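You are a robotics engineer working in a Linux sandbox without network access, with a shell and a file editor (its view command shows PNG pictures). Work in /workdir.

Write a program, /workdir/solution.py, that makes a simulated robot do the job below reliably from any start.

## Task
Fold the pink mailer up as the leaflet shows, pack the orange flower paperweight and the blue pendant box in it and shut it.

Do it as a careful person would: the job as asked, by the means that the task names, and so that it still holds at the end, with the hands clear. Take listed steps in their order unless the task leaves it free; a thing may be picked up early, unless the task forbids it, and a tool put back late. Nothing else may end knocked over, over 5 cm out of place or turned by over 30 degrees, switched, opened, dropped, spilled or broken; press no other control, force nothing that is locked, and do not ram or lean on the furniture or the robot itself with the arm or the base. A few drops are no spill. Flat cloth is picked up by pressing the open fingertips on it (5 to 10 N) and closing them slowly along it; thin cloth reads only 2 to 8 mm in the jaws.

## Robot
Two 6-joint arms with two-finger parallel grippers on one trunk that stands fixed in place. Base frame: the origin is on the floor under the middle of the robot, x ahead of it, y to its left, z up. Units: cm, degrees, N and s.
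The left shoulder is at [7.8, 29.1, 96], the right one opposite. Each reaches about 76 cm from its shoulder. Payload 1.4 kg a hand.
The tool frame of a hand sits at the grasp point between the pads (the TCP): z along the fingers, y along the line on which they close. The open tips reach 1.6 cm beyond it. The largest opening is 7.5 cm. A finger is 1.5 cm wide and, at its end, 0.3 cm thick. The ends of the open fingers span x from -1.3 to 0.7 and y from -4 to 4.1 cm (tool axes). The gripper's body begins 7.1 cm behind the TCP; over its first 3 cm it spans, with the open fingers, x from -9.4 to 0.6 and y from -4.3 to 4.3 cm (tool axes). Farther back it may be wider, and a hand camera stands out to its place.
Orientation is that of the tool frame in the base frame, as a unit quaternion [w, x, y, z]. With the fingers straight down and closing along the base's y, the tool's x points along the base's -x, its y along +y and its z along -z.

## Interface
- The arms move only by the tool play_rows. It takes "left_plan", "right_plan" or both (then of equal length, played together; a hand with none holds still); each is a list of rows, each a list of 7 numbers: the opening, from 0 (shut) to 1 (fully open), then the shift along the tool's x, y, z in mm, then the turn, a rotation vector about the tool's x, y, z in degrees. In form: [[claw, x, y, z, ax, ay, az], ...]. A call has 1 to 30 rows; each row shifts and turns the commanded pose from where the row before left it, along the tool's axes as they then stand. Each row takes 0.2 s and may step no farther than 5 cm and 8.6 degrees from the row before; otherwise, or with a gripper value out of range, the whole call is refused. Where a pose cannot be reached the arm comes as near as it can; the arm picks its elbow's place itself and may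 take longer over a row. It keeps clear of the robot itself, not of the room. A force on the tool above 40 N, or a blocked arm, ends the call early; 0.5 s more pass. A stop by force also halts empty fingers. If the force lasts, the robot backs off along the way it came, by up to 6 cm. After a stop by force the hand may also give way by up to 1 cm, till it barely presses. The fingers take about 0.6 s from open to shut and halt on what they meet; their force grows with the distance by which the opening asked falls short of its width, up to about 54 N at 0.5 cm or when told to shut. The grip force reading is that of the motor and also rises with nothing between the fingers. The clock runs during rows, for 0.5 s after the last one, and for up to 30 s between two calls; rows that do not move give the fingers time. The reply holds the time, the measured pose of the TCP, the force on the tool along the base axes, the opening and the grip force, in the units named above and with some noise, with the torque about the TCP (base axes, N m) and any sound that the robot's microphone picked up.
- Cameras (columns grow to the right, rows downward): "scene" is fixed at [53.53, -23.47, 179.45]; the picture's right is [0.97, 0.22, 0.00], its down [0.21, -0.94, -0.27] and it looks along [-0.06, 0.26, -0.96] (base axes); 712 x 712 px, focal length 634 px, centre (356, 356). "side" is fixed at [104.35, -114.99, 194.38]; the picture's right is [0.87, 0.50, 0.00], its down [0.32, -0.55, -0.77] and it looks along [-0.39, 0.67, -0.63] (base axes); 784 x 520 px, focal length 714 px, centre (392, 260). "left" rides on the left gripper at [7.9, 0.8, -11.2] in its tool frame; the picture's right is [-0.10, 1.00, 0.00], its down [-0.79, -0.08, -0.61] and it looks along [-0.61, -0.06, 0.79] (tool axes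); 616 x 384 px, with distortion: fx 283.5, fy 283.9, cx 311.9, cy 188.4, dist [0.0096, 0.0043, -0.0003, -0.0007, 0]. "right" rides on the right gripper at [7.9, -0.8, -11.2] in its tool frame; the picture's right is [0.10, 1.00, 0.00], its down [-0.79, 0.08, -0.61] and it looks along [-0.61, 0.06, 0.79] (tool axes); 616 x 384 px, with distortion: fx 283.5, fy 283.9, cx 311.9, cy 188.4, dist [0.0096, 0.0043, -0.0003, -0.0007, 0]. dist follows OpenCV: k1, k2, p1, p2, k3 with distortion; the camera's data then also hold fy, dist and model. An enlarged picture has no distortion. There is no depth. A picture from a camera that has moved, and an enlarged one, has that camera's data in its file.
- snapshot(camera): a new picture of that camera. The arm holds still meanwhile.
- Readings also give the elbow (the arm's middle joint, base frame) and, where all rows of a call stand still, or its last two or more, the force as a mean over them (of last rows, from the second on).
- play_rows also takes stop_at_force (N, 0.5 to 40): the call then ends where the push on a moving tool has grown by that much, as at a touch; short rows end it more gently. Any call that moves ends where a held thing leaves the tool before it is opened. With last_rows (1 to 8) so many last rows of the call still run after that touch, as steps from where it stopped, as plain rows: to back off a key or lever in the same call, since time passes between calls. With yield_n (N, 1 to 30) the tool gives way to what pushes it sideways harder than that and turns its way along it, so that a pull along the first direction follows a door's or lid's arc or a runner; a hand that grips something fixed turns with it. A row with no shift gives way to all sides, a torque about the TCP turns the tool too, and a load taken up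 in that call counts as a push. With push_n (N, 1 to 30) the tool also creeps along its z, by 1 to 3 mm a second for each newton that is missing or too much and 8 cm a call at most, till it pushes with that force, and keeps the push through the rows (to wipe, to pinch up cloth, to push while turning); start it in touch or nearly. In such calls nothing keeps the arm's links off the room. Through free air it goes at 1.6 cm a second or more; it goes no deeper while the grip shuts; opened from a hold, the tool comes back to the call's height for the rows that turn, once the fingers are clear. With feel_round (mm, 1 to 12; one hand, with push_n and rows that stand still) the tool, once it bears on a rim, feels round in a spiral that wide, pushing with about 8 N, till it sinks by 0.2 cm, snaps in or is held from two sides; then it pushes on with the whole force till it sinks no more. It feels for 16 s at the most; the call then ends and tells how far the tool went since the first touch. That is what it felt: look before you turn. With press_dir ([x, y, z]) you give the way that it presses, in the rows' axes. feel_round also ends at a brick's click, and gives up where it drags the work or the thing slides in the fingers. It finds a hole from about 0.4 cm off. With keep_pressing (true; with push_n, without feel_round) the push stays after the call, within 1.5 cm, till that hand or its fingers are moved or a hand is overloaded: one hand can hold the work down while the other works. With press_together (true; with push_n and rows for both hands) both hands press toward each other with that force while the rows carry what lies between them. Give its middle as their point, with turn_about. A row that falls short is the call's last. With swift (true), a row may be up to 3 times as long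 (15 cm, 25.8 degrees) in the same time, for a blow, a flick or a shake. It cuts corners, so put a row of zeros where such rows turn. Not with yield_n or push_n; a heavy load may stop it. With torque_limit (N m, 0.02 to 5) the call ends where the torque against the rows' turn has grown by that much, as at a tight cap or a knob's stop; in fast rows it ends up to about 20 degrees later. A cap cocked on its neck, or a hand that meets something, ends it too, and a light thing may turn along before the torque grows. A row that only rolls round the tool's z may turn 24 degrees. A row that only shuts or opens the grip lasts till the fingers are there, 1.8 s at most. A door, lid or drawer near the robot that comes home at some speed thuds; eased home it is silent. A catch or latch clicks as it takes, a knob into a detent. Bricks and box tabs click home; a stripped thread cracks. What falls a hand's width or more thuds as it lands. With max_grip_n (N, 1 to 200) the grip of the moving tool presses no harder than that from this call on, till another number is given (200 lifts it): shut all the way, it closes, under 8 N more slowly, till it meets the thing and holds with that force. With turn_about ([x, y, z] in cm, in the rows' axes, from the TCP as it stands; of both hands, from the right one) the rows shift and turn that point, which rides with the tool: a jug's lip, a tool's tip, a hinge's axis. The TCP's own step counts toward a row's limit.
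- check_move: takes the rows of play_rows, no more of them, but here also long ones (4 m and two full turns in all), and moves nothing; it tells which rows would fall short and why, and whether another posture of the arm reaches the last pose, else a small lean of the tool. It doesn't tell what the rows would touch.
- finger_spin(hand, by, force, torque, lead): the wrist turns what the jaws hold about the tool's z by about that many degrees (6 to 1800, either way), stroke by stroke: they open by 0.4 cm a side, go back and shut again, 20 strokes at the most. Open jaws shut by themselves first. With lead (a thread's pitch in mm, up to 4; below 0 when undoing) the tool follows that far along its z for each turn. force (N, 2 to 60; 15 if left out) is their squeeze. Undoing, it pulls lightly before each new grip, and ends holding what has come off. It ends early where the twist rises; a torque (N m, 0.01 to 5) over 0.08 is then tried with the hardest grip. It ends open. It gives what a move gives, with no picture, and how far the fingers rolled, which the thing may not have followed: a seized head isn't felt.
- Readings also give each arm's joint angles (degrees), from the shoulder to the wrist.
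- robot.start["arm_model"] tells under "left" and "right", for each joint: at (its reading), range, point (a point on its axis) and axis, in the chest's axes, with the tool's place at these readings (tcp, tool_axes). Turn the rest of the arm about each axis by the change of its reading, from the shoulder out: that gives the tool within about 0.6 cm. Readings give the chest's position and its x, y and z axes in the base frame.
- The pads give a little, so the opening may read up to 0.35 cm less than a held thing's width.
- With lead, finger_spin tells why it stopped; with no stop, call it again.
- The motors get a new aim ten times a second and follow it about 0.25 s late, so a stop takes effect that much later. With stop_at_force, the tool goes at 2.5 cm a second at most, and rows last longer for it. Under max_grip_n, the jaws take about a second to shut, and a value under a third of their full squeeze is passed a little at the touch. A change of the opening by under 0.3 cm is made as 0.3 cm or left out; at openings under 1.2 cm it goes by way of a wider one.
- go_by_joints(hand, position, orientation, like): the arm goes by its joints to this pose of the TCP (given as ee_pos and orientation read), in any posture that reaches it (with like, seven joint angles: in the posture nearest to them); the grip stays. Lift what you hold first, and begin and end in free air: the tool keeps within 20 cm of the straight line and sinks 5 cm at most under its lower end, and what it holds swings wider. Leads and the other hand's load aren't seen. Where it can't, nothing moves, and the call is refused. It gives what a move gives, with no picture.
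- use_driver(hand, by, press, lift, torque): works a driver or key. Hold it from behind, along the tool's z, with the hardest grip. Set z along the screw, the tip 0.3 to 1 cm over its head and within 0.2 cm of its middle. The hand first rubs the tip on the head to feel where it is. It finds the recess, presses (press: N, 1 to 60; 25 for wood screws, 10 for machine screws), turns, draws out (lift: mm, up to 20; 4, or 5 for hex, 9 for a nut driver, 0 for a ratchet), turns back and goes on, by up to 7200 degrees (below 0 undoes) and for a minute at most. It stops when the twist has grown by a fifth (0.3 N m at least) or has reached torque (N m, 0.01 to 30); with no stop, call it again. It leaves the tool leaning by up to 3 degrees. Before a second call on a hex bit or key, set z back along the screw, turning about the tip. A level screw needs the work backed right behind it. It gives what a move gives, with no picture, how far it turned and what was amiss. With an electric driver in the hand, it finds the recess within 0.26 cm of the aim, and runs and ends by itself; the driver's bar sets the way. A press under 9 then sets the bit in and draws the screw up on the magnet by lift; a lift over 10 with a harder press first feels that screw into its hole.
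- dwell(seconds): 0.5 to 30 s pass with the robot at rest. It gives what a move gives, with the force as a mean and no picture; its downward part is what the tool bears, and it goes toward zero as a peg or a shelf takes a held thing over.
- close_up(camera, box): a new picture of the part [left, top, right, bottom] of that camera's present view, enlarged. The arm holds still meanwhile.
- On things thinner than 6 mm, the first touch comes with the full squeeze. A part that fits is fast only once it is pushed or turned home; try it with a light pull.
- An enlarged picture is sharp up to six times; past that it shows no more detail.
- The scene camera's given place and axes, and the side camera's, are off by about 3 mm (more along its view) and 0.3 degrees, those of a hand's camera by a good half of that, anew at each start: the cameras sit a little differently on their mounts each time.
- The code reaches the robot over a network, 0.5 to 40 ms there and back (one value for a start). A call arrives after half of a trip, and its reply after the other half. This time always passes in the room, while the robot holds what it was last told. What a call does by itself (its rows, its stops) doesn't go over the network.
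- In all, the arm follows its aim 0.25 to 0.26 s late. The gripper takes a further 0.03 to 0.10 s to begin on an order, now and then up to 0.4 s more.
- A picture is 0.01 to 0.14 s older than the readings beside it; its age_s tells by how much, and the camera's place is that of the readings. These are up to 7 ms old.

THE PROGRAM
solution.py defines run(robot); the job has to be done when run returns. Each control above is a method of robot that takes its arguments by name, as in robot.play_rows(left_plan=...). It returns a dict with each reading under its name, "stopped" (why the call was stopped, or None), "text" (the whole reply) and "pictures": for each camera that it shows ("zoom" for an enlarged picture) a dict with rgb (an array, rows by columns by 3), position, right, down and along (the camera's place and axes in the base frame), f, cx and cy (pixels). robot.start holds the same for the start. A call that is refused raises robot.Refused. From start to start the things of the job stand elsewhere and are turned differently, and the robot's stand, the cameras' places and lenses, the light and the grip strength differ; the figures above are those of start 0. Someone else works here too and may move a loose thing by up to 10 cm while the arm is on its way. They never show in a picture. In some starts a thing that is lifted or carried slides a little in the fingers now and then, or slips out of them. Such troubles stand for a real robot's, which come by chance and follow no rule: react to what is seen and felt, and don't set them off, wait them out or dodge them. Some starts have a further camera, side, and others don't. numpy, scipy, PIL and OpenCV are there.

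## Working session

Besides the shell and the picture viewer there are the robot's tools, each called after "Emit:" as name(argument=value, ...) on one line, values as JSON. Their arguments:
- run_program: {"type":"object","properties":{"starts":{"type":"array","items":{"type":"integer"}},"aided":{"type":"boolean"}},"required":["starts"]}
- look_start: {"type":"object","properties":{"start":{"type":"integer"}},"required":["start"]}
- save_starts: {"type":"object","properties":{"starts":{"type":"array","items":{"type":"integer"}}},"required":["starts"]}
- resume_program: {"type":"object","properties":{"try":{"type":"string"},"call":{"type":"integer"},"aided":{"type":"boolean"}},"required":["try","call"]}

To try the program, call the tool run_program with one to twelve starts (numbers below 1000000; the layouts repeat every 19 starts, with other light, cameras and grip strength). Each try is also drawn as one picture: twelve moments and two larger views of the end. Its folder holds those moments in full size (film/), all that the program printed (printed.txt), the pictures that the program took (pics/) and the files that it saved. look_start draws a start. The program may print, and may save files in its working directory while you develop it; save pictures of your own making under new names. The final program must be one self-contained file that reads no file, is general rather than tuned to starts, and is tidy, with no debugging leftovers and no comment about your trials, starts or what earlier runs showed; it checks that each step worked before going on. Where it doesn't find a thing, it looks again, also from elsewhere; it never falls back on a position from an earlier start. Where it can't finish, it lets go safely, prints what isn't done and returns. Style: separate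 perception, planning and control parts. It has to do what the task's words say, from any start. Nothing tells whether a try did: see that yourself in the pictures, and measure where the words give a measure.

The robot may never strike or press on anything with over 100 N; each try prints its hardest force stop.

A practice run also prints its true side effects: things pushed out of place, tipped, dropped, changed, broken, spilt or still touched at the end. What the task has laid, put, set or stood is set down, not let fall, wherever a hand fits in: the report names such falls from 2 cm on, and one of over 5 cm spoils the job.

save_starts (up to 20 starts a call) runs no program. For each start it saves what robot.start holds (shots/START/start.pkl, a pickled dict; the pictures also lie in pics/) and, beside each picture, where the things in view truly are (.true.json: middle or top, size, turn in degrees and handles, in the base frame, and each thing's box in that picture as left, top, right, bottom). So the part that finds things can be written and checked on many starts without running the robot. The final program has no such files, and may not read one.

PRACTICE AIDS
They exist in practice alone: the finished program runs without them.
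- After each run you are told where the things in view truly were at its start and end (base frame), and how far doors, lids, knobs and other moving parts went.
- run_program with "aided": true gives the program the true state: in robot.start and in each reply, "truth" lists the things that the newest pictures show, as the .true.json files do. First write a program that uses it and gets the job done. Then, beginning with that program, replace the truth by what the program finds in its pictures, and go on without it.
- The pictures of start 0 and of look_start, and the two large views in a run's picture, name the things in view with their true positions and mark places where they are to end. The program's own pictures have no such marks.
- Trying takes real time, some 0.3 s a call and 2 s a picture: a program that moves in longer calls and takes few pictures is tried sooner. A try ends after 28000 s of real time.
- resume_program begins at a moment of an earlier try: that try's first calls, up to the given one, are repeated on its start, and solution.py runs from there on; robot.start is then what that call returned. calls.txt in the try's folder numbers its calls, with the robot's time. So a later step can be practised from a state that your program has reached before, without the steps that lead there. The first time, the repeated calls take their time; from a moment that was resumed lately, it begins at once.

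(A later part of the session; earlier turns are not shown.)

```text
truly, at the start (base frame, cm): pink mailer middle [22.6, 9.7, 74.1], turned -50.0 degrees; orange flower paperweight middle [57.6, 11.7, 76.2], turned 161.0 degrees; pink mailer inside top [22.9, 10.0, 74.3], turned -50.0 degrees; blue pendant box middle [54.2, 1.8, 76.1], turned 166.0 degrees; pink mailer tuck flap middle [40.0, 24.2, 74.1], turned to -0.0 degrees (shut 90.0, open 0.0); pink mailer lid middle [34.4, 19.6, 74.1], turned to -0.0 degrees (shut 90.0, open 0.0); pink mailer left lid wing middle [28.4, 27.0, 74.1], turned to 0.0 degrees (shut 90.0, open 0.0); pink mailer back wall middle [28.6, 14.7, 74.1], turned to -0.0 degrees (shut 90.0, open 0.0); pink mailer right lid wing middle [40.6, 12.3, 74.1], turned to 0.0 degrees (shut 90.0, open 0.0); pink mailer left back ear middle [21.6, 22.9, 74.1], turned to 0.0 degrees (shut 90.0, open 0.0); pink mailer right back ear middle [35.3, 6.4, 74.1], turned to 0.0 degrees (shut 90.0, open 0.0); pink mailer left outer wall middle [15.2, 18.6, 74.1], turned to -0.0 degrees (shut 90.0, open 0.0); mailer leaflet middle [60.3, 42.7, 87.3], turned -56.0 degrees; pink mailer left wall top middle [13.3, 20.9, 74.1], turned to -0.0 degrees (shut 90.0, open 0.0); pink mailer left inner wall middle [11.5, 23.1, 74.1], turned to 0.0 degrees (shut 90.0, open 0.0); pink mailer right outer wall middle [29.9, 0.9, 74.1], turned to -0.0 degrees (shut 90.0, open 0.0)
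truly, at the end (base frame, cm): pink mailer middle [17.5, -42.6, 6.1], turned 19.0 degrees; orange flower paperweight middle [65.5, 4.5, 76.2], turned -168.0 degrees; blue pendant box middle [67.4, -5.8, 76.1], turned -164.0 degrees; mailer leaflet middle [60.3, 42.7, 87.3], turned -56.0 degrees
truly, parts that move: pink mailer tuck flap turns from 90 (shut) to 0 (open) degrees: -0 at the start, -0 to -0 on the way, 0 at the end; pink mailer lid turns from 90 (shut) to 0 (open) degrees: -0 at the start, -0.7 to 0.3 on the way, -0.7 at the end; pink mailer left lid wing turns from 90 (shut) to 0 (open) degrees: 0 at the start, 0 to 0.4 on the way, 0.4 at the end; pink mailer back wall turns from 90 (shut) to 0 (open) degrees: -0 at the start, -4.9 to 64.3 on the way, 31.9 at the end; pink mailer right lid wing turns from 90 (shut) to 0 (open) degrees: 0 at the start, 0 to 1.4 on the way, 1.3 at the end; pink mailer left back ear turns from 90 (shut) to 0 (open) degrees: 0 at the start, 0 to 50.7 on the way, 27.4 at the end; pink mailer right back ear turns from 90 (shut) to 0 (open) degrees: 0 at the start, 0 to 2.8 on the way, 1.2 at the end; pink mailer left outer wall turns from 90 (shut) to 0 (open) degrees: -0 at the start, -0.2 to 1.5 on the way, -0.2 at the end
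-27 RIW=2 LFE=-32 LIW=1 agree 0.94 cpu 1.5
TRUE [ 31.5   0.5 -57. ] FW=89 RFE=-28 RBE=1 RLW=1 LFE=-33 | err [-0.42 -0.04  0.46] 
MARK 225  stage 3 t 0 real 701
   plan_move (array([ 32.28,  -7.16, -61.39]), 'left', np.float64(0.2), [array([-3.  , -5.23,  3.3 ])]) cpu 3.1
   in_place [-0.01  0.02 -0.  ] 0.93 252
LOOK [ 32.31  -6.67 -59.79] FW=87 RFE=-28 RIW=2 LFE=-33 agree 0.92 cpu 1.7
TRUE [ 32.7  -6.6 -60. ] FW=88 RFE=-28 RBE=1 RLW=1 LFE=-33 | err [-0.39 -0.07  0.21] 
MARK 239  stage 3 t 0 real 743
   plan_move (array([ 33.49, -14.53, -68.97]), 'right', np.float64(0.1), [array([ 3.  , -5.29,  3.3 ])]) cpu 3.2
   in_place [-0.02  0.01 -0.01] 0.92 259
LOOK [ 32.34 -14.31 -66.24] FW=89 RFE=-27 RBE=1 ROW=2 RWT=-1 LFE=-34 LBE=2 LIW=1 LLW=1 agree 0.92 cpu 1.5
TRUE [ 32.6 -14.2 -66. ] FW=90 RFE=-28 RBE=1 RLW=1 LFE=-33 | err [-0.26 -0.11 -0.24] 
MARK 253  stage 3 t 0 real 774
   plan_move (array([ 36.23, -20.41, -73.12]), 'right', np.float64(0.1), [array([ 3.  , -5.23,  3.3 ])]) cpu 3.0
   in_place [-0.    0.01 -0.01] 0.91 213
LOOK [ 34.49 -20.36 -71.45] FW=93 TF=-1 RFE=-27 RBE=4 RWT=-1 LFE=-34 LIW=1 agree 0.90 cpu 1.5
TRUE [ 34.8 -20.3 -72. ] FW=92 RFE=-28 RBE=1 RLW=1 LFE=-33 | err [-0.31 -0.06  0.55] 
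MARK 267  stage 3 t 0 real 800
   plan_move (array([ 40.81, -24.51, -83.34]), 'right', np.float64(0.1), [array([ 3. , -5. ,  3.3])]) cpu 3.3
   in_place [-0.01  0.01 -0.04] 0.90 150
LOOK [ 40.27 -24.37 -82.88] FW=93 L=1 TF=-1 RFE=-27 RBE=4 ROW=1 RWT=-1 LFE=-34 LIW=1 agree 0.90 cpu 1.6
TRUE [ 40.7 -24.4 -83. ] FW=93 RFE=-28 RBE=1 RLW=1 LFE=-33 | err [-0.43  0.03  0.12] 
MARK 281  stage 3 t 0 real 828
   plan_move (array([ 42., -24., -78.]), 'right', np.float64(0.1), [array([ 3.  , -4.98,  3.3 ])]) cpu 3.2
   in_place [-0.01  0.01 -0.01] 0.89 98
LOOK [ 41.2  -24.56 -79.82] FW=93 L=1 TF=-1 RFE=-27 RBE=4 ROW=1 RWT=-1 LFE=-34 LIW=1 agree 0.91 cpu 1.5
TRUE [ 41.7 -24.6 -80. ] FW=93 RFE=-28 RBE=1 RLW=1 LFE=-33 | err [-0.5   0.04  0.18] 
MARK 294  stage 3 t 0 real 860
  plan right 21
   in_place [-0.08  0.18 -0.45] 0.89 55
LOOK [ 40.9  -24.73 -82.  ] FW=92 BW=-1 L=1 RFE=-27 RBE=4 ROW=1 RWT=-1 LFE=-34 LBE=17 LOW=-1 LIW=1 agree 0.90 cpu 4.9
TRUE [ 41.3 -24.8 -82. ] FW=92 RFE=-28 RBE=1 RLW=1 LFE=-33 LBE=18 | err [-0.4   0.07  0.  ] 
MARK 317  stage 3 t 0 real 925
STEP fold up the back wall call 317
  plan left 21
   in_place [-0.    0.01 -0.04] 0.90 95
TEXT 346 ['heard: thud, thud']
STUCK the mailer isn't to be seen lying on its base

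start 148: the program ran to its end; ended at 1588 s after 823 calls; force stops 0; side effects: none; picture: runs/109_start148/film.png
truly, at the start (base frame, cm): pink mailer middle [30.5, 13.3, 74.1], turned -18.0 degrees; orange flower paperweight middle [49.9, -14.7, 76.2], turned 39.0 degrees; pink mailer inside top [30.6, 13.7, 74.3], turned -18.0 degrees; blue pendant box middle [43.3, -6.6, 76.1], turned 44.0 degrees; pink mailer back wall middle [32.9, 20.7, 74.1], turned to -0.0 degrees (shut 90.0, open 0.0); pink mailer left outer wall middle [19.5, 16.8, 74.1], turned to -0.0 degrees (shut 90.0, open 0.0); pink mailer left back ear middle [22.6, 23.9, 74.1], turned to 0.0 degrees (shut 90.0, open 0.0); pink mailer front wall middle [28.1, 5.9, 74.1], turned to 0.0 degrees (shut 90.0, open 0.0); pink mailer left wall top middle [16.7, 17.7, 74.1], turned to -0.0 degrees (shut 90.0, open 0.0); pink mailer left front ear middle [17.9, 9.3, 74.1], turned to -0.0 degrees (shut 90.0, open 0.0); pink mailer lid middle [35.2, 28.0, 74.1], turned to -0.0 degrees (shut 90.0, open 0.0); pink mailer right back ear middle [43.1, 17.3, 74.1], turned to 0.0 degrees (shut 90.0, open 0.0); pink mailer right outer wall middle [41.4, 9.8, 74.1], turned to -0.0 degrees (shut 90.0, open 0.0); pink mailer left lid wing middle [26.1, 31.0, 74.1], turned to 0.0 degrees (shut 90.0, open 0.0); pink mailer left inner wall middle [13.9, 18.6, 74.1], turned to -0.0 degrees (shut 90.0, open 0.0); pink mailer right front ear middle [38.4, 2.7, 74.1], turned to -0.0 degrees (shut 90.0, open 0.0)
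truly, at the end (base frame, cm): pink mailer middle [38.5, 15.0, 74.1], turned -79.0 degrees; orange flower paperweight middle [40.6, 11.7, 75.4], turned 119.0 degrees; pink mailer inside top [38.9, 15.1, 74.3], turned -79.0 degrees; blue pendant box middle [38.5, 18.1, 75.3], turned 102.0 degrees; pink mailer left wall top middle [36.8, 23.4, 79.5], turned to 80.6 degrees (shut 90.0, open 0.0); pink mailer left lid wing middle [37.0, 22.5, 77.4], turned to 92.0 degrees (shut 90.0, open 0.0); pink mailer left outer wall middle [36.8, 23.7, 76.8], turned to 89.5 degrees (shut 90.0, open 0.0); pink mailer left inner wall middle [36.9, 23.0, 77.0], turned to 98.5 degrees (shut 90.0, open 0.0); pink mailer left back ear middle [39.6, 23.9, 76.6], turned to 89.5 degrees (shut 90.0, open 0.0); pink mailer lid middle [38.5, 15.0, 79.3], turned to 90.4 degrees (shut 90.0, open 0.0); pink mailer tuck flap middle [33.7, 14.1, 76.9], turned to 89.2 degrees (shut 90.0, open 0.0); pink mailer front wall middle [33.4, 14.0, 76.8], turned to 89.3 degrees (shut 90.0, open 0.0); mailer leaflet middle [56.2, 37.8, 87.3], turned -60.0 degrees; pink mailer back wall middle [43.5, 16.0, 76.8], turned to 91.2 degrees (shut 90.0, open 0.0); pink mailer right wall top middle [40.1, 6.6, 79.5], turned to 84.7 degrees (shut 90.0, open 0.0); pink mailer right lid wing middle [40.0, 7.4, 77.4], turned to 89.4 degrees (shut 90.0, open 0.0)
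truly, parts that move: pink mailer back wall turns from 90 (shut) to 0 (open) degrees: -0 at the start, -0 to 91.5 on the way, 91.2 at the end; pink mailer left outer wall turns from 90 (shut) to 0 (open) degrees: -0 at the start, -0.1 to 90.5 on the way, 89.5 at the end; pink mailer left back ear turns from 90 (shut) to 0 (open) degrees: 0 at the start, 0 to 155.5 on the way, 89.5 at the end; pink mailer front wall turns from 90 (shut) to 0 (open) degrees: 0 at the start, 0 to 154 on the way, 89.3 at the end; pink mailer left wall top turns from 90 (shut) to 0 (open) degrees: -0 at the start, -0.2 to 93.1 on the way, 80.6 at the end; pink mailer left front ear turns from 90 (shut) to 0 (open) degrees: -0 at the start, -56.2 to 155.5 on the way, 89.4 at the end; pink mailer lid turns from 90 (shut) to 0 (open) degrees: -0 at the start, -6.7 to 91.4 on the way, 90.4 at the end; pink mailer right back ear turns from 90 (shut) to 0 (open) degrees: 0 at the start, 0 to 150.2 on the way, 89.4 at the end
92 | err [-0.27 -0.1   0.03] RWT=-5 RIW=6 LBE=4
MARK 701  stage 7 t 0 real 2385
STEP fold in the right lid wing call 701
  plan right 18
   in_place [0.   0.03 0.05] 0.95 152
LOOK [ 38.44  14.85 -80.02] FW=92 BW=91 L=-2 TF=1 RFE=92 RBE=90 ROW=89 RWT=80 RIW=100 RLW=92 LFE=91 LBE=94 LOW=90 LWT=80 LIW=100 LLW=93 agree 0.94 cpu 1.6
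TRUE [ 38.7  15.  -80. ] FW=91 BW=90 RFE=89 RBE=89 ROW=90 RWT=85 RIW=94 RLW=92 LFE=90 LBE=89 LOW=90 LWT=80 LIW=99 LLW=92 | err [-0.26 -0.15 -0.02] RWT=-5 RIW=6 LBE=4
MARK 725  stage 7 t 0 real 2498
STAGE tuck the lid in
STEP bend the tuck flap call 725
  plan right 17
   in_place [0.01 0.02 0.01] 0.88 87
LOOK [ 38.67  15.02 -78.89] FW=92 BW=91 TF=55 RFE=92 RBE=90 ROW=89 RWT=80 RIW=100 RLW=90 LFE=91 LBE=94 LOW=90 LWT=80 LIW=100 LLW=92 agree 0.93 cpu 2.9
TRUE [ 39.   15.2 -79. ] FW=91 BW=90 L=2 TF=54 RFE=89 RBE=89 ROW=90 RWT=85 RIW=94 RLW=89 LFE=89 LBE=89 LOW=90 LWT=80 LIW=99 LLW=92 | err [-0.33 -0.18  0.11] RWT=-5 RIW=6 LBE=4
MARK 749  stage 8 t 0 real 2618
STEP fold in the tuck flap call 749
  plan left 0
   in_place [0.   0.01 0.05] 0.92 213
TEXT 765 ['stopped in row 4 (left hand): the held thing left the tool; the commanded pose is now the measured one']
LOOK [ 37.86  15.06 -79.6 ] FW=92 BW=91 TF=81 RFE=92 RBE=90 ROW=90 RWT=80 RIW=100 RLW=90 LFE=91 LBE=94 LOW=90 LWT=80 LIW=100 LLW=92 agree 0.95 cpu 2.7
TRUE [ 38.2  15.2 -79. ] FW=91 BW=90 TF=79 RFE=89 RBE=89 ROW=90 RWT=85 RIW=94 RLW=89 LFE=90 LBE=89 LOW=90 LWT=81 LIW=98 LLW=92 | err [-0.34 -0.14 -0.6 ] RWT=-5 RIW=6 LBE=4
MARK 775  stage 8 t 0 real 2686
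STEP tip the lid call 775
  plan left 8
   in_place [0.01 0.01 0.13] 0.94 146
LOOK [ 37.54  14.72 -79.66] FW=92 BW=91 L=30 TF=81 RFE=92 RBE=90 ROW=90 RWT=80 RIW=100 RLW=89 LFE=91 LBE=94 LOW=90 LWT=80 LIW=100 LLW=92 agree 0.95 cpu 6.1
TRUE [ 37.8  14.8 -79. ] FW=91 BW=91 L=30 TF=79 RFE=89 RBE=89 ROW=90 RWT=85 RIW=94 RLW=89 LFE=90 LBE=90 LOW=90 LWT=81 LIW=98 LLW=92 | err [-0.26 -0.08 -0.66] RWT=-5 RIW=6 LBE=4
MARK 799  stage 8 t 0 real 2764
STEP shut the lid call 799
  plan left 0
   in_place [-0.01  0.04  0.18] 0.89 53
LOOK [ 38.16  14.92 -79.23] FW=90 BW=91 L=90 TF=88 RFE=92 RBE=90 ROW=90 RWT=80 RIW=100 RLW=75 LFE=91 LBE=94 LOW=90 LWT=80 LIW=100 LLW=76 agree 0.95 cpu 5.4
TRUE [ 38.5  15.  -79. ] FW=89 BW=91 L=90 TF=89 RFE=89 RBE=89 ROW=90 RWT=85 RIW=94 RLW=89 LFE=89 LBE=90 LOW=90 LWT=81 LIW=98 LLW=92 | err [-0.34 -0.08 -0.23] RWT=-5 RIW=6 RLW=-14 LBE=4 LLW=-16
MARK 823  stage 8 t 0 real 2866

start 129: the program ran to its end; ended at 1581 s after 818 calls; force stops 0; side effects: none; picture: runs/109_start129/film.png
truly, at the start (base frame, cm): pink mailer middle [30.5, 13.3, 74.1], turned -18.0 degrees; orange flower paperweight middle [49.9, -14.7, 76.2], turned 39.0 degrees; pink mailer inside top [30.6, 13.7, 74.3], turned -18.0 degrees; blue pendant box middle [43.3, -6.6, 76.1], turned 44.0 degrees; pink mailer back wall middle [32.9, 20.7, 74.1], turned to -0.0 degrees (shut 90.0, open 0.0); pink mailer right back ear middle [43.1, 17.3, 74.1], turned to 0.0 degrees (shut 90.0, open 0.0); pink mailer right outer wall middle [41.4, 9.8, 74.1], turned to -0.0 degrees (shut 90.0, open 0.0); pink mailer lid middle [35.2, 28.0, 74.1], turned to -0.0 degrees (shut 90.0, open 0.0); pink mailer right wall top middle [44.3, 8.9, 74.1], turned to -0.0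 degrees (shut 90.0, open 0.0); pink mailer right lid wing middle [44.4, 25.1, 74.1], turned to 0.0 degrees (shut 90.0, open 0.0); pink mailer front wall middle [28.1, 5.9, 74.1], turned to 0.0 degrees (shut 90.0, open 0.0); pink mailer right front ear middle [38.4, 2.7, 74.1], turned to -0.0 degrees (shut 90.0, open 0.0); pink mailer right inner wall middle [47.1, 8.0, 74.1], turned to -0.0 degrees (shut 90.0, open 0.0); pink mailer left back ear middle [22.6, 23.9, 74.1], turned to 0.0 degrees (shut 90.0, open 0.0); pink mailer left outer wall middle [19.5, 16.8, 74.1], turned to -0.0 degrees (shut 90.0, open 0.0); pink mailer left lid wing middle [26.1, 31.0, 74.1], turned to 0.0 degrees (shut 90.0, open 0.0)
truly, at the end (base frame, cm): pink mailer middle [42.9, 13.0, 74.1], turned -83.0 degrees; orange flower paperweight middle [43.1, 9.4, 75.4], turned 116.0 degrees; pink mailer inside top [43.3, 13.1, 74.3], turned -83.0 degrees; blue pendant box middle [42.5, 16.5, 75.3], turned 98.0 degrees; pink mailer left wall top middle [41.9, 21.5, 79.5], turned to 81.3 degrees (shut 90.0, open 0.0); pink mailer left front ear middle [38.9, 21.1, 76.7], turned to 89.4 degrees (shut 90.0, open 0.0); pink mailer left outer wall middle [41.8, 21.8, 76.8], turned to 89.5 degrees (shut 90.0, open 0.0); pink mailer left lid wing middle [42.0, 20.6, 77.4], turned to 91.1 degrees (shut 90.0, open 0.0); pink mailer left inner wall middle [41.9, 21.1, 77.0], turned to 97.8 degrees (shut 90.0, open 0.0); pink mailer left back ear middle [44.7, 21.8, 76.6], turned to 89.5 degrees (shut 90.0, open 0.0); mailer leaflet middle [56.2, 37.8, 87.3], turned -60.0 degrees; pink mailer lid middle [43.0, 13.0, 79.3], turned to 90.8 degrees (shut 90.0, open 0.0); pink mailer front wall middle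 [37.8, 12.4, 76.8], turned to 89.3 degrees (shut 90.0, open 0.0); pink mailer tuck flap middle [38.1, 12.4, 76.8], turned to 88.8 degrees (shut 90.0, open 0.0); pink mailer back wall middle [48.0, 13.7, 76.8], turned to 91.2 degrees (shut 90.0, open 0.0); pink mailer right wall top middle [44.0, 4.6, 79.5], turned to 80.3 degrees (shut 90.0, open 0.0)
truly, parts that move: pink mailer back wall turns from 90 (shut) to 0 (open) degrees: -0 at the start, -0 to 91.5 on the way, 91.2 at the end; pink mailer right back ear turns from 90 (shut) to 0 (open) degrees: 0 at the start, 0 to 148.8 on the way, 89.4 at the end; pink mailer right outer wall turns from 90 (shut) to 0 (open) degrees: -0 at the start, -0.3 to 90.5 on the way, 89.6 at the end; pink mailer lid turns from 90 (shut) to 0 (open) degrees: -0 at the start, -9.6 to 91.4 on the way, 90.8 at the end; pink mailer right wall top turns from 90 (shut) to 0 (open) degrees: -0 at the start, -0.1 to 95.8 on the way, 80.3 at the end; pink mailer right lid wing turns from 90 (shut) to 0 (open) degrees: 0 at the start, -0.8 to 149.9 on the way, 89.4 at the end; pink mailer front wall turns from 90 (shut) to 0 (open) degrees: 0 at the start, 0 to 158.6 on the way, 89.3 at the end; pink mailer right front ear turns from 90 (shut) to 0 (open) degrees: -0 at the start, -71.1 to 153 on the way, 89.4 at the end
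61] FW=92 BW=91 L=-2 TF=1 RFE=84 RBE=89 ROW=89 RWT=80 RIW=100 RLW=91 LFE=88 LBE=84 LOW=90 LWT=80 LIW=100 LLW=91 agree 0.91 cpu 3.3
TRUE [ 42.9  13.3 -82. ] FW=91 BW=90 RFE=90 RBE=89 ROW=90 RWT=80 RIW=99 RLW=90 LFE=89 LBE=89 LOW=90 LWT=81 LIW=98 LLW=91 | err [-0.34 -0.19 -0.61] RFE=-5 LBE=-5
MARK 715  stage 7 t 0 real 2402
STAGE tuck the lid in
STEP bend the tuck flap call 715
  plan right 14
   in_place [-0.01  0.02  0.03] 0.90 93
LOOK [ 42.68  13.01 -81.79] FW=92 BW=90 L=-1 TF=58 RFE=84 RBE=89 ROW=89 RWT=80 RIW=100 RLW=90 LFE=88 LBE=84 LOW=90 LWT=80 LIW=100 LLW=91 agree 0.90 cpu 5.9
TRUE [ 43.   13.2 -82. ] FW=91 BW=89 TF=57 RFE=90 RBE=89 ROW=90 RWT=80 RIW=99 RLW=89 LFE=89 LBE=89 LOW=90 LWT=81 LIW=98 LLW=91 | err [-0.32 -0.19  0.21] RFE=-6 LBE=-5
MARK 739  stage 8 t 0 real 2516
STEP fold in the tuck flap call 739
  plan left 2
   in_place [-0.02  0.02  0.03] 0.89 154
TEXT 755 ['stopped in row 4 (left hand): the held thing left the tool; the commanded pose is now the measured one']
LOOK [ 41.96  12.84 -82.63] FW=91 BW=91 L=-1 TF=78 RFE=92 RBE=89 ROW=90 RWT=80 RIW=100 RLW=90 LFE=88 LBE=84 LOW=90 LWT=80 LIW=100 LLW=91 agree 0.91 cpu 5.6
TRUE [ 42.3  13.  -82. ] FW=91 BW=90 TF=76 RFE=90 RBE=89 ROW=90 RWT=80 RIW=99 RLW=89 LFE=89 LBE=89 LOW=90 LWT=81 LIW=98 LLW=91 | err [-0.34 -0.16 -0.63] LBE=-5
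MARK 765  stage 8 t 0 real 2585
STEP tip the lid call 765
  plan left 7
   in_place [-0.01  0.02  0.13] 0.91 107
TEXT 785 ['stopped in row 1 (left hand): the held thing left the tool; the commanded pose is now the measured one']
TEXT 786 ['stopped in row 3 (left hand): the held thing left the tool; the commanded pose is now the measured one']
LOOK [ 42.21  12.58 -82.81] FW=92 BW=91 L=32 TF=79 RFE=84 RBE=89 ROW=88 RWT=80 RIW=100 RLW=91 LFE=88 LBE=88 LOW=90 LWT=80 LIW=100 LLW=93 agree 0.90 cpu 13.8
TRUE [ 42.5  12.7 -83. ] FW=91 BW=91 L=32 TF=79 RFE=90 RBE=89 ROW=90 RWT=80 RIW=99 RLW=89 LFE=89 LBE=90 LOW=90 LWT=81 LIW=98 LLW=91 | err [-0.29 -0.12  0.19] RFE=-6
MARK 793  stage 8 t 0 real 2680
STEP shut the lid call 793
  plan left 0
   in_place [0.   0.03 0.  ] 0.82 37
LOOK [ 42.61  12.87 -83.15] FW=90 BW=92 L=91 TF=85 RFE=88 RBE=89 ROW=90 RWT=80 RIW=100 RLW=75 LFE=88 LBE=88 LOW=90 LWT=80 LIW=100 LLW=65 agree 0.93 cpu 13.6
TRUE [ 42.9  13.  -83. ] FW=89 BW=91 L=91 TF=89 RFE=89 RBE=89 ROW=90 RWT=80 RIW=99 RLW=89 LFE=89 LBE=90 LOW=90 LWT=81 LIW=98 LLW=91 | err [-0.29 -0.13 -0.15] TF=-4 RLW=-14 LLW=-26
MARK 818  stage 8 t 0 real 2800
```

```bash
cd /workdir && ls runs | tail -15 && wc -l src/* && ls /tmp/src_* -d
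```

```text
108_start129
108_start130
108_start98
109_start129
109_start131
109_start132
109_start133
109_start134
109_start135
109_start137
109_start138
109_start140
109_start142
109_start147
109_start148
   203 src/a_geom.py
   122 src/b_eyes.py
    96 src/b_model.py
   300 src/b_sight.py
   112 src/b_things.py
   260 src/c_plan.py
   216 src/d_ctrl.py
    15 src/dev1.py
    44 src/dev2.py
    55 src/dev3.py
    98 src/dev4.py
    30 src/e1.py
    23 src/e10.py
     9 src/e11.py
    20 src/e12.py
     9 src/e13.py
    27 src/e14.py
    20 src/e15.py
    10 src/e16.py
    14 src/e17.py
    10 src/e18.py
     8 src/e19.py
    25 src/e2.py
    11 src/e20.py
    11 src/e21.py
     7 src/e22.py
     9 src/e23.py
     7 src/e24.py
     5 src/e25.py
     6 src/e26.py
     4 src/e27.py
     9 src/e28.py
     4 src/e29.py
    18 src/e3.py
    22 src/e30.py
    10 src/e31.py
    28 src/e32.py
    32 src/e33.py
    39 src/e34.py
    46 src/e35.py
    44 src/e36.py
    25 src/e4.py
     7 src/e40.py
     6 src/e41.py
    10 src/e42.py
     4 src/e43.py
     4 src/e44.py
    24 src/e5.py
    16 src/e6.py
     8 src/e7.py
    26 src/e8.py
     6 src/e9.py
   204 src/e_move.py
   142 src/e_order.py
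   484 src/e_steps.py
   108 src/extra1.py
   385 src/f_skills.py
   311 src/g_job.py
    26 src/kin0.py
    46 src/lib0.py
   117 src/lib1.py
   385 src/old_e_steps_paddle.txt
   505 src/x_lab.py
  4887 total
/tmp/src_088
/tmp/src_089
/tmp/src_094
/tmp/src_097
/tmp/src_102
/tmp/src_104
/tmp/src_106
/tmp/src_107
/tmp/src_108
/tmp/src_109
```

```bash
cd /workdir && grep -h "STRESS\|seat the" runs/109_*/printed.txt | head -20; cat /tmp/lines.py; cat b4.sh; ls runs/109_start132 runs/109_start132/pics | head -30
```

```text
STRESS
STRESS
STRESS
def prepare(job):
    c=job.hands.robot.T.get('pink mailer',{}).get('centre',[0,0])[:2]
    if min(np.linalg.norm(np.subtract(c,p)) for p in ((38.7,13.6),(38.4,5.8),(41.8,21.5)))<1.6:
        fs=Hands.fold_side; st=side_step
        def stress(*a):
            global PROPPED,SNUG
            if not hasattr(job,'stressed'): job.stressed=1; PROPPED,SNUG=82,81; print('STRESS')
            return st(*a)
        def fold_side(s,*a):
            global PROPPED,SNUG
            try: return fs(s,*a)
            finally: PROPPED,SNUG=85,89
        Hands.fold_side=fold_side; globals()['side_step']=stress
#!/bin/bash
# b4.sh 'python lines' [run call]...   dev build of the whole job
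cd /workdir
lines="$1"; shift
( cat src/{a_geom,b_model,b_sight,b_things,b_eyes,c_plan,e_steps,e_move,e_order,d_ctrl,f_skills,g_job}.py
if [ "$lines" != final ]; then cat src/dev2.py src/dev4.py; echo "$lines"; echo "STATE=None; STATES=[]"
while [ -n "$1" ]; do echo "STATES.append('$(base64 -w0 runs/$1/mark_$2.pkl)')"; grep "MARK $2 " runs/$1/printed.txt >&2; shift; shift; done; fi ) > solution.py
python3 -c "import ast;ast.parse(open('solution.py').read())"; python3 -m pyflakes solution.py 2>/dev/null | head
runs/109_start132:
calls.txt
film
film.png
log.pkl
mark_1002.pkl
mark_103.pkl
mark_1085.pkl
mark_118.pkl
mark_128.pkl
mark_143.pkl
mark_157.pkl
mark_166.pkl
mark_180.pkl
mark_190.pkl
mark_230.pkl
mark_245.pkl
mark_276.pkl
mark_291.pkl
mark_306.pkl
mark_321.pkl
mark_355.pkl
mark_369.pkl
mark_403.pkl
mark_435.pkl
mark_465.pkl
mark_479.pkl
mark_549.pkl
mark_57.pkl
mark_635.pkl
```

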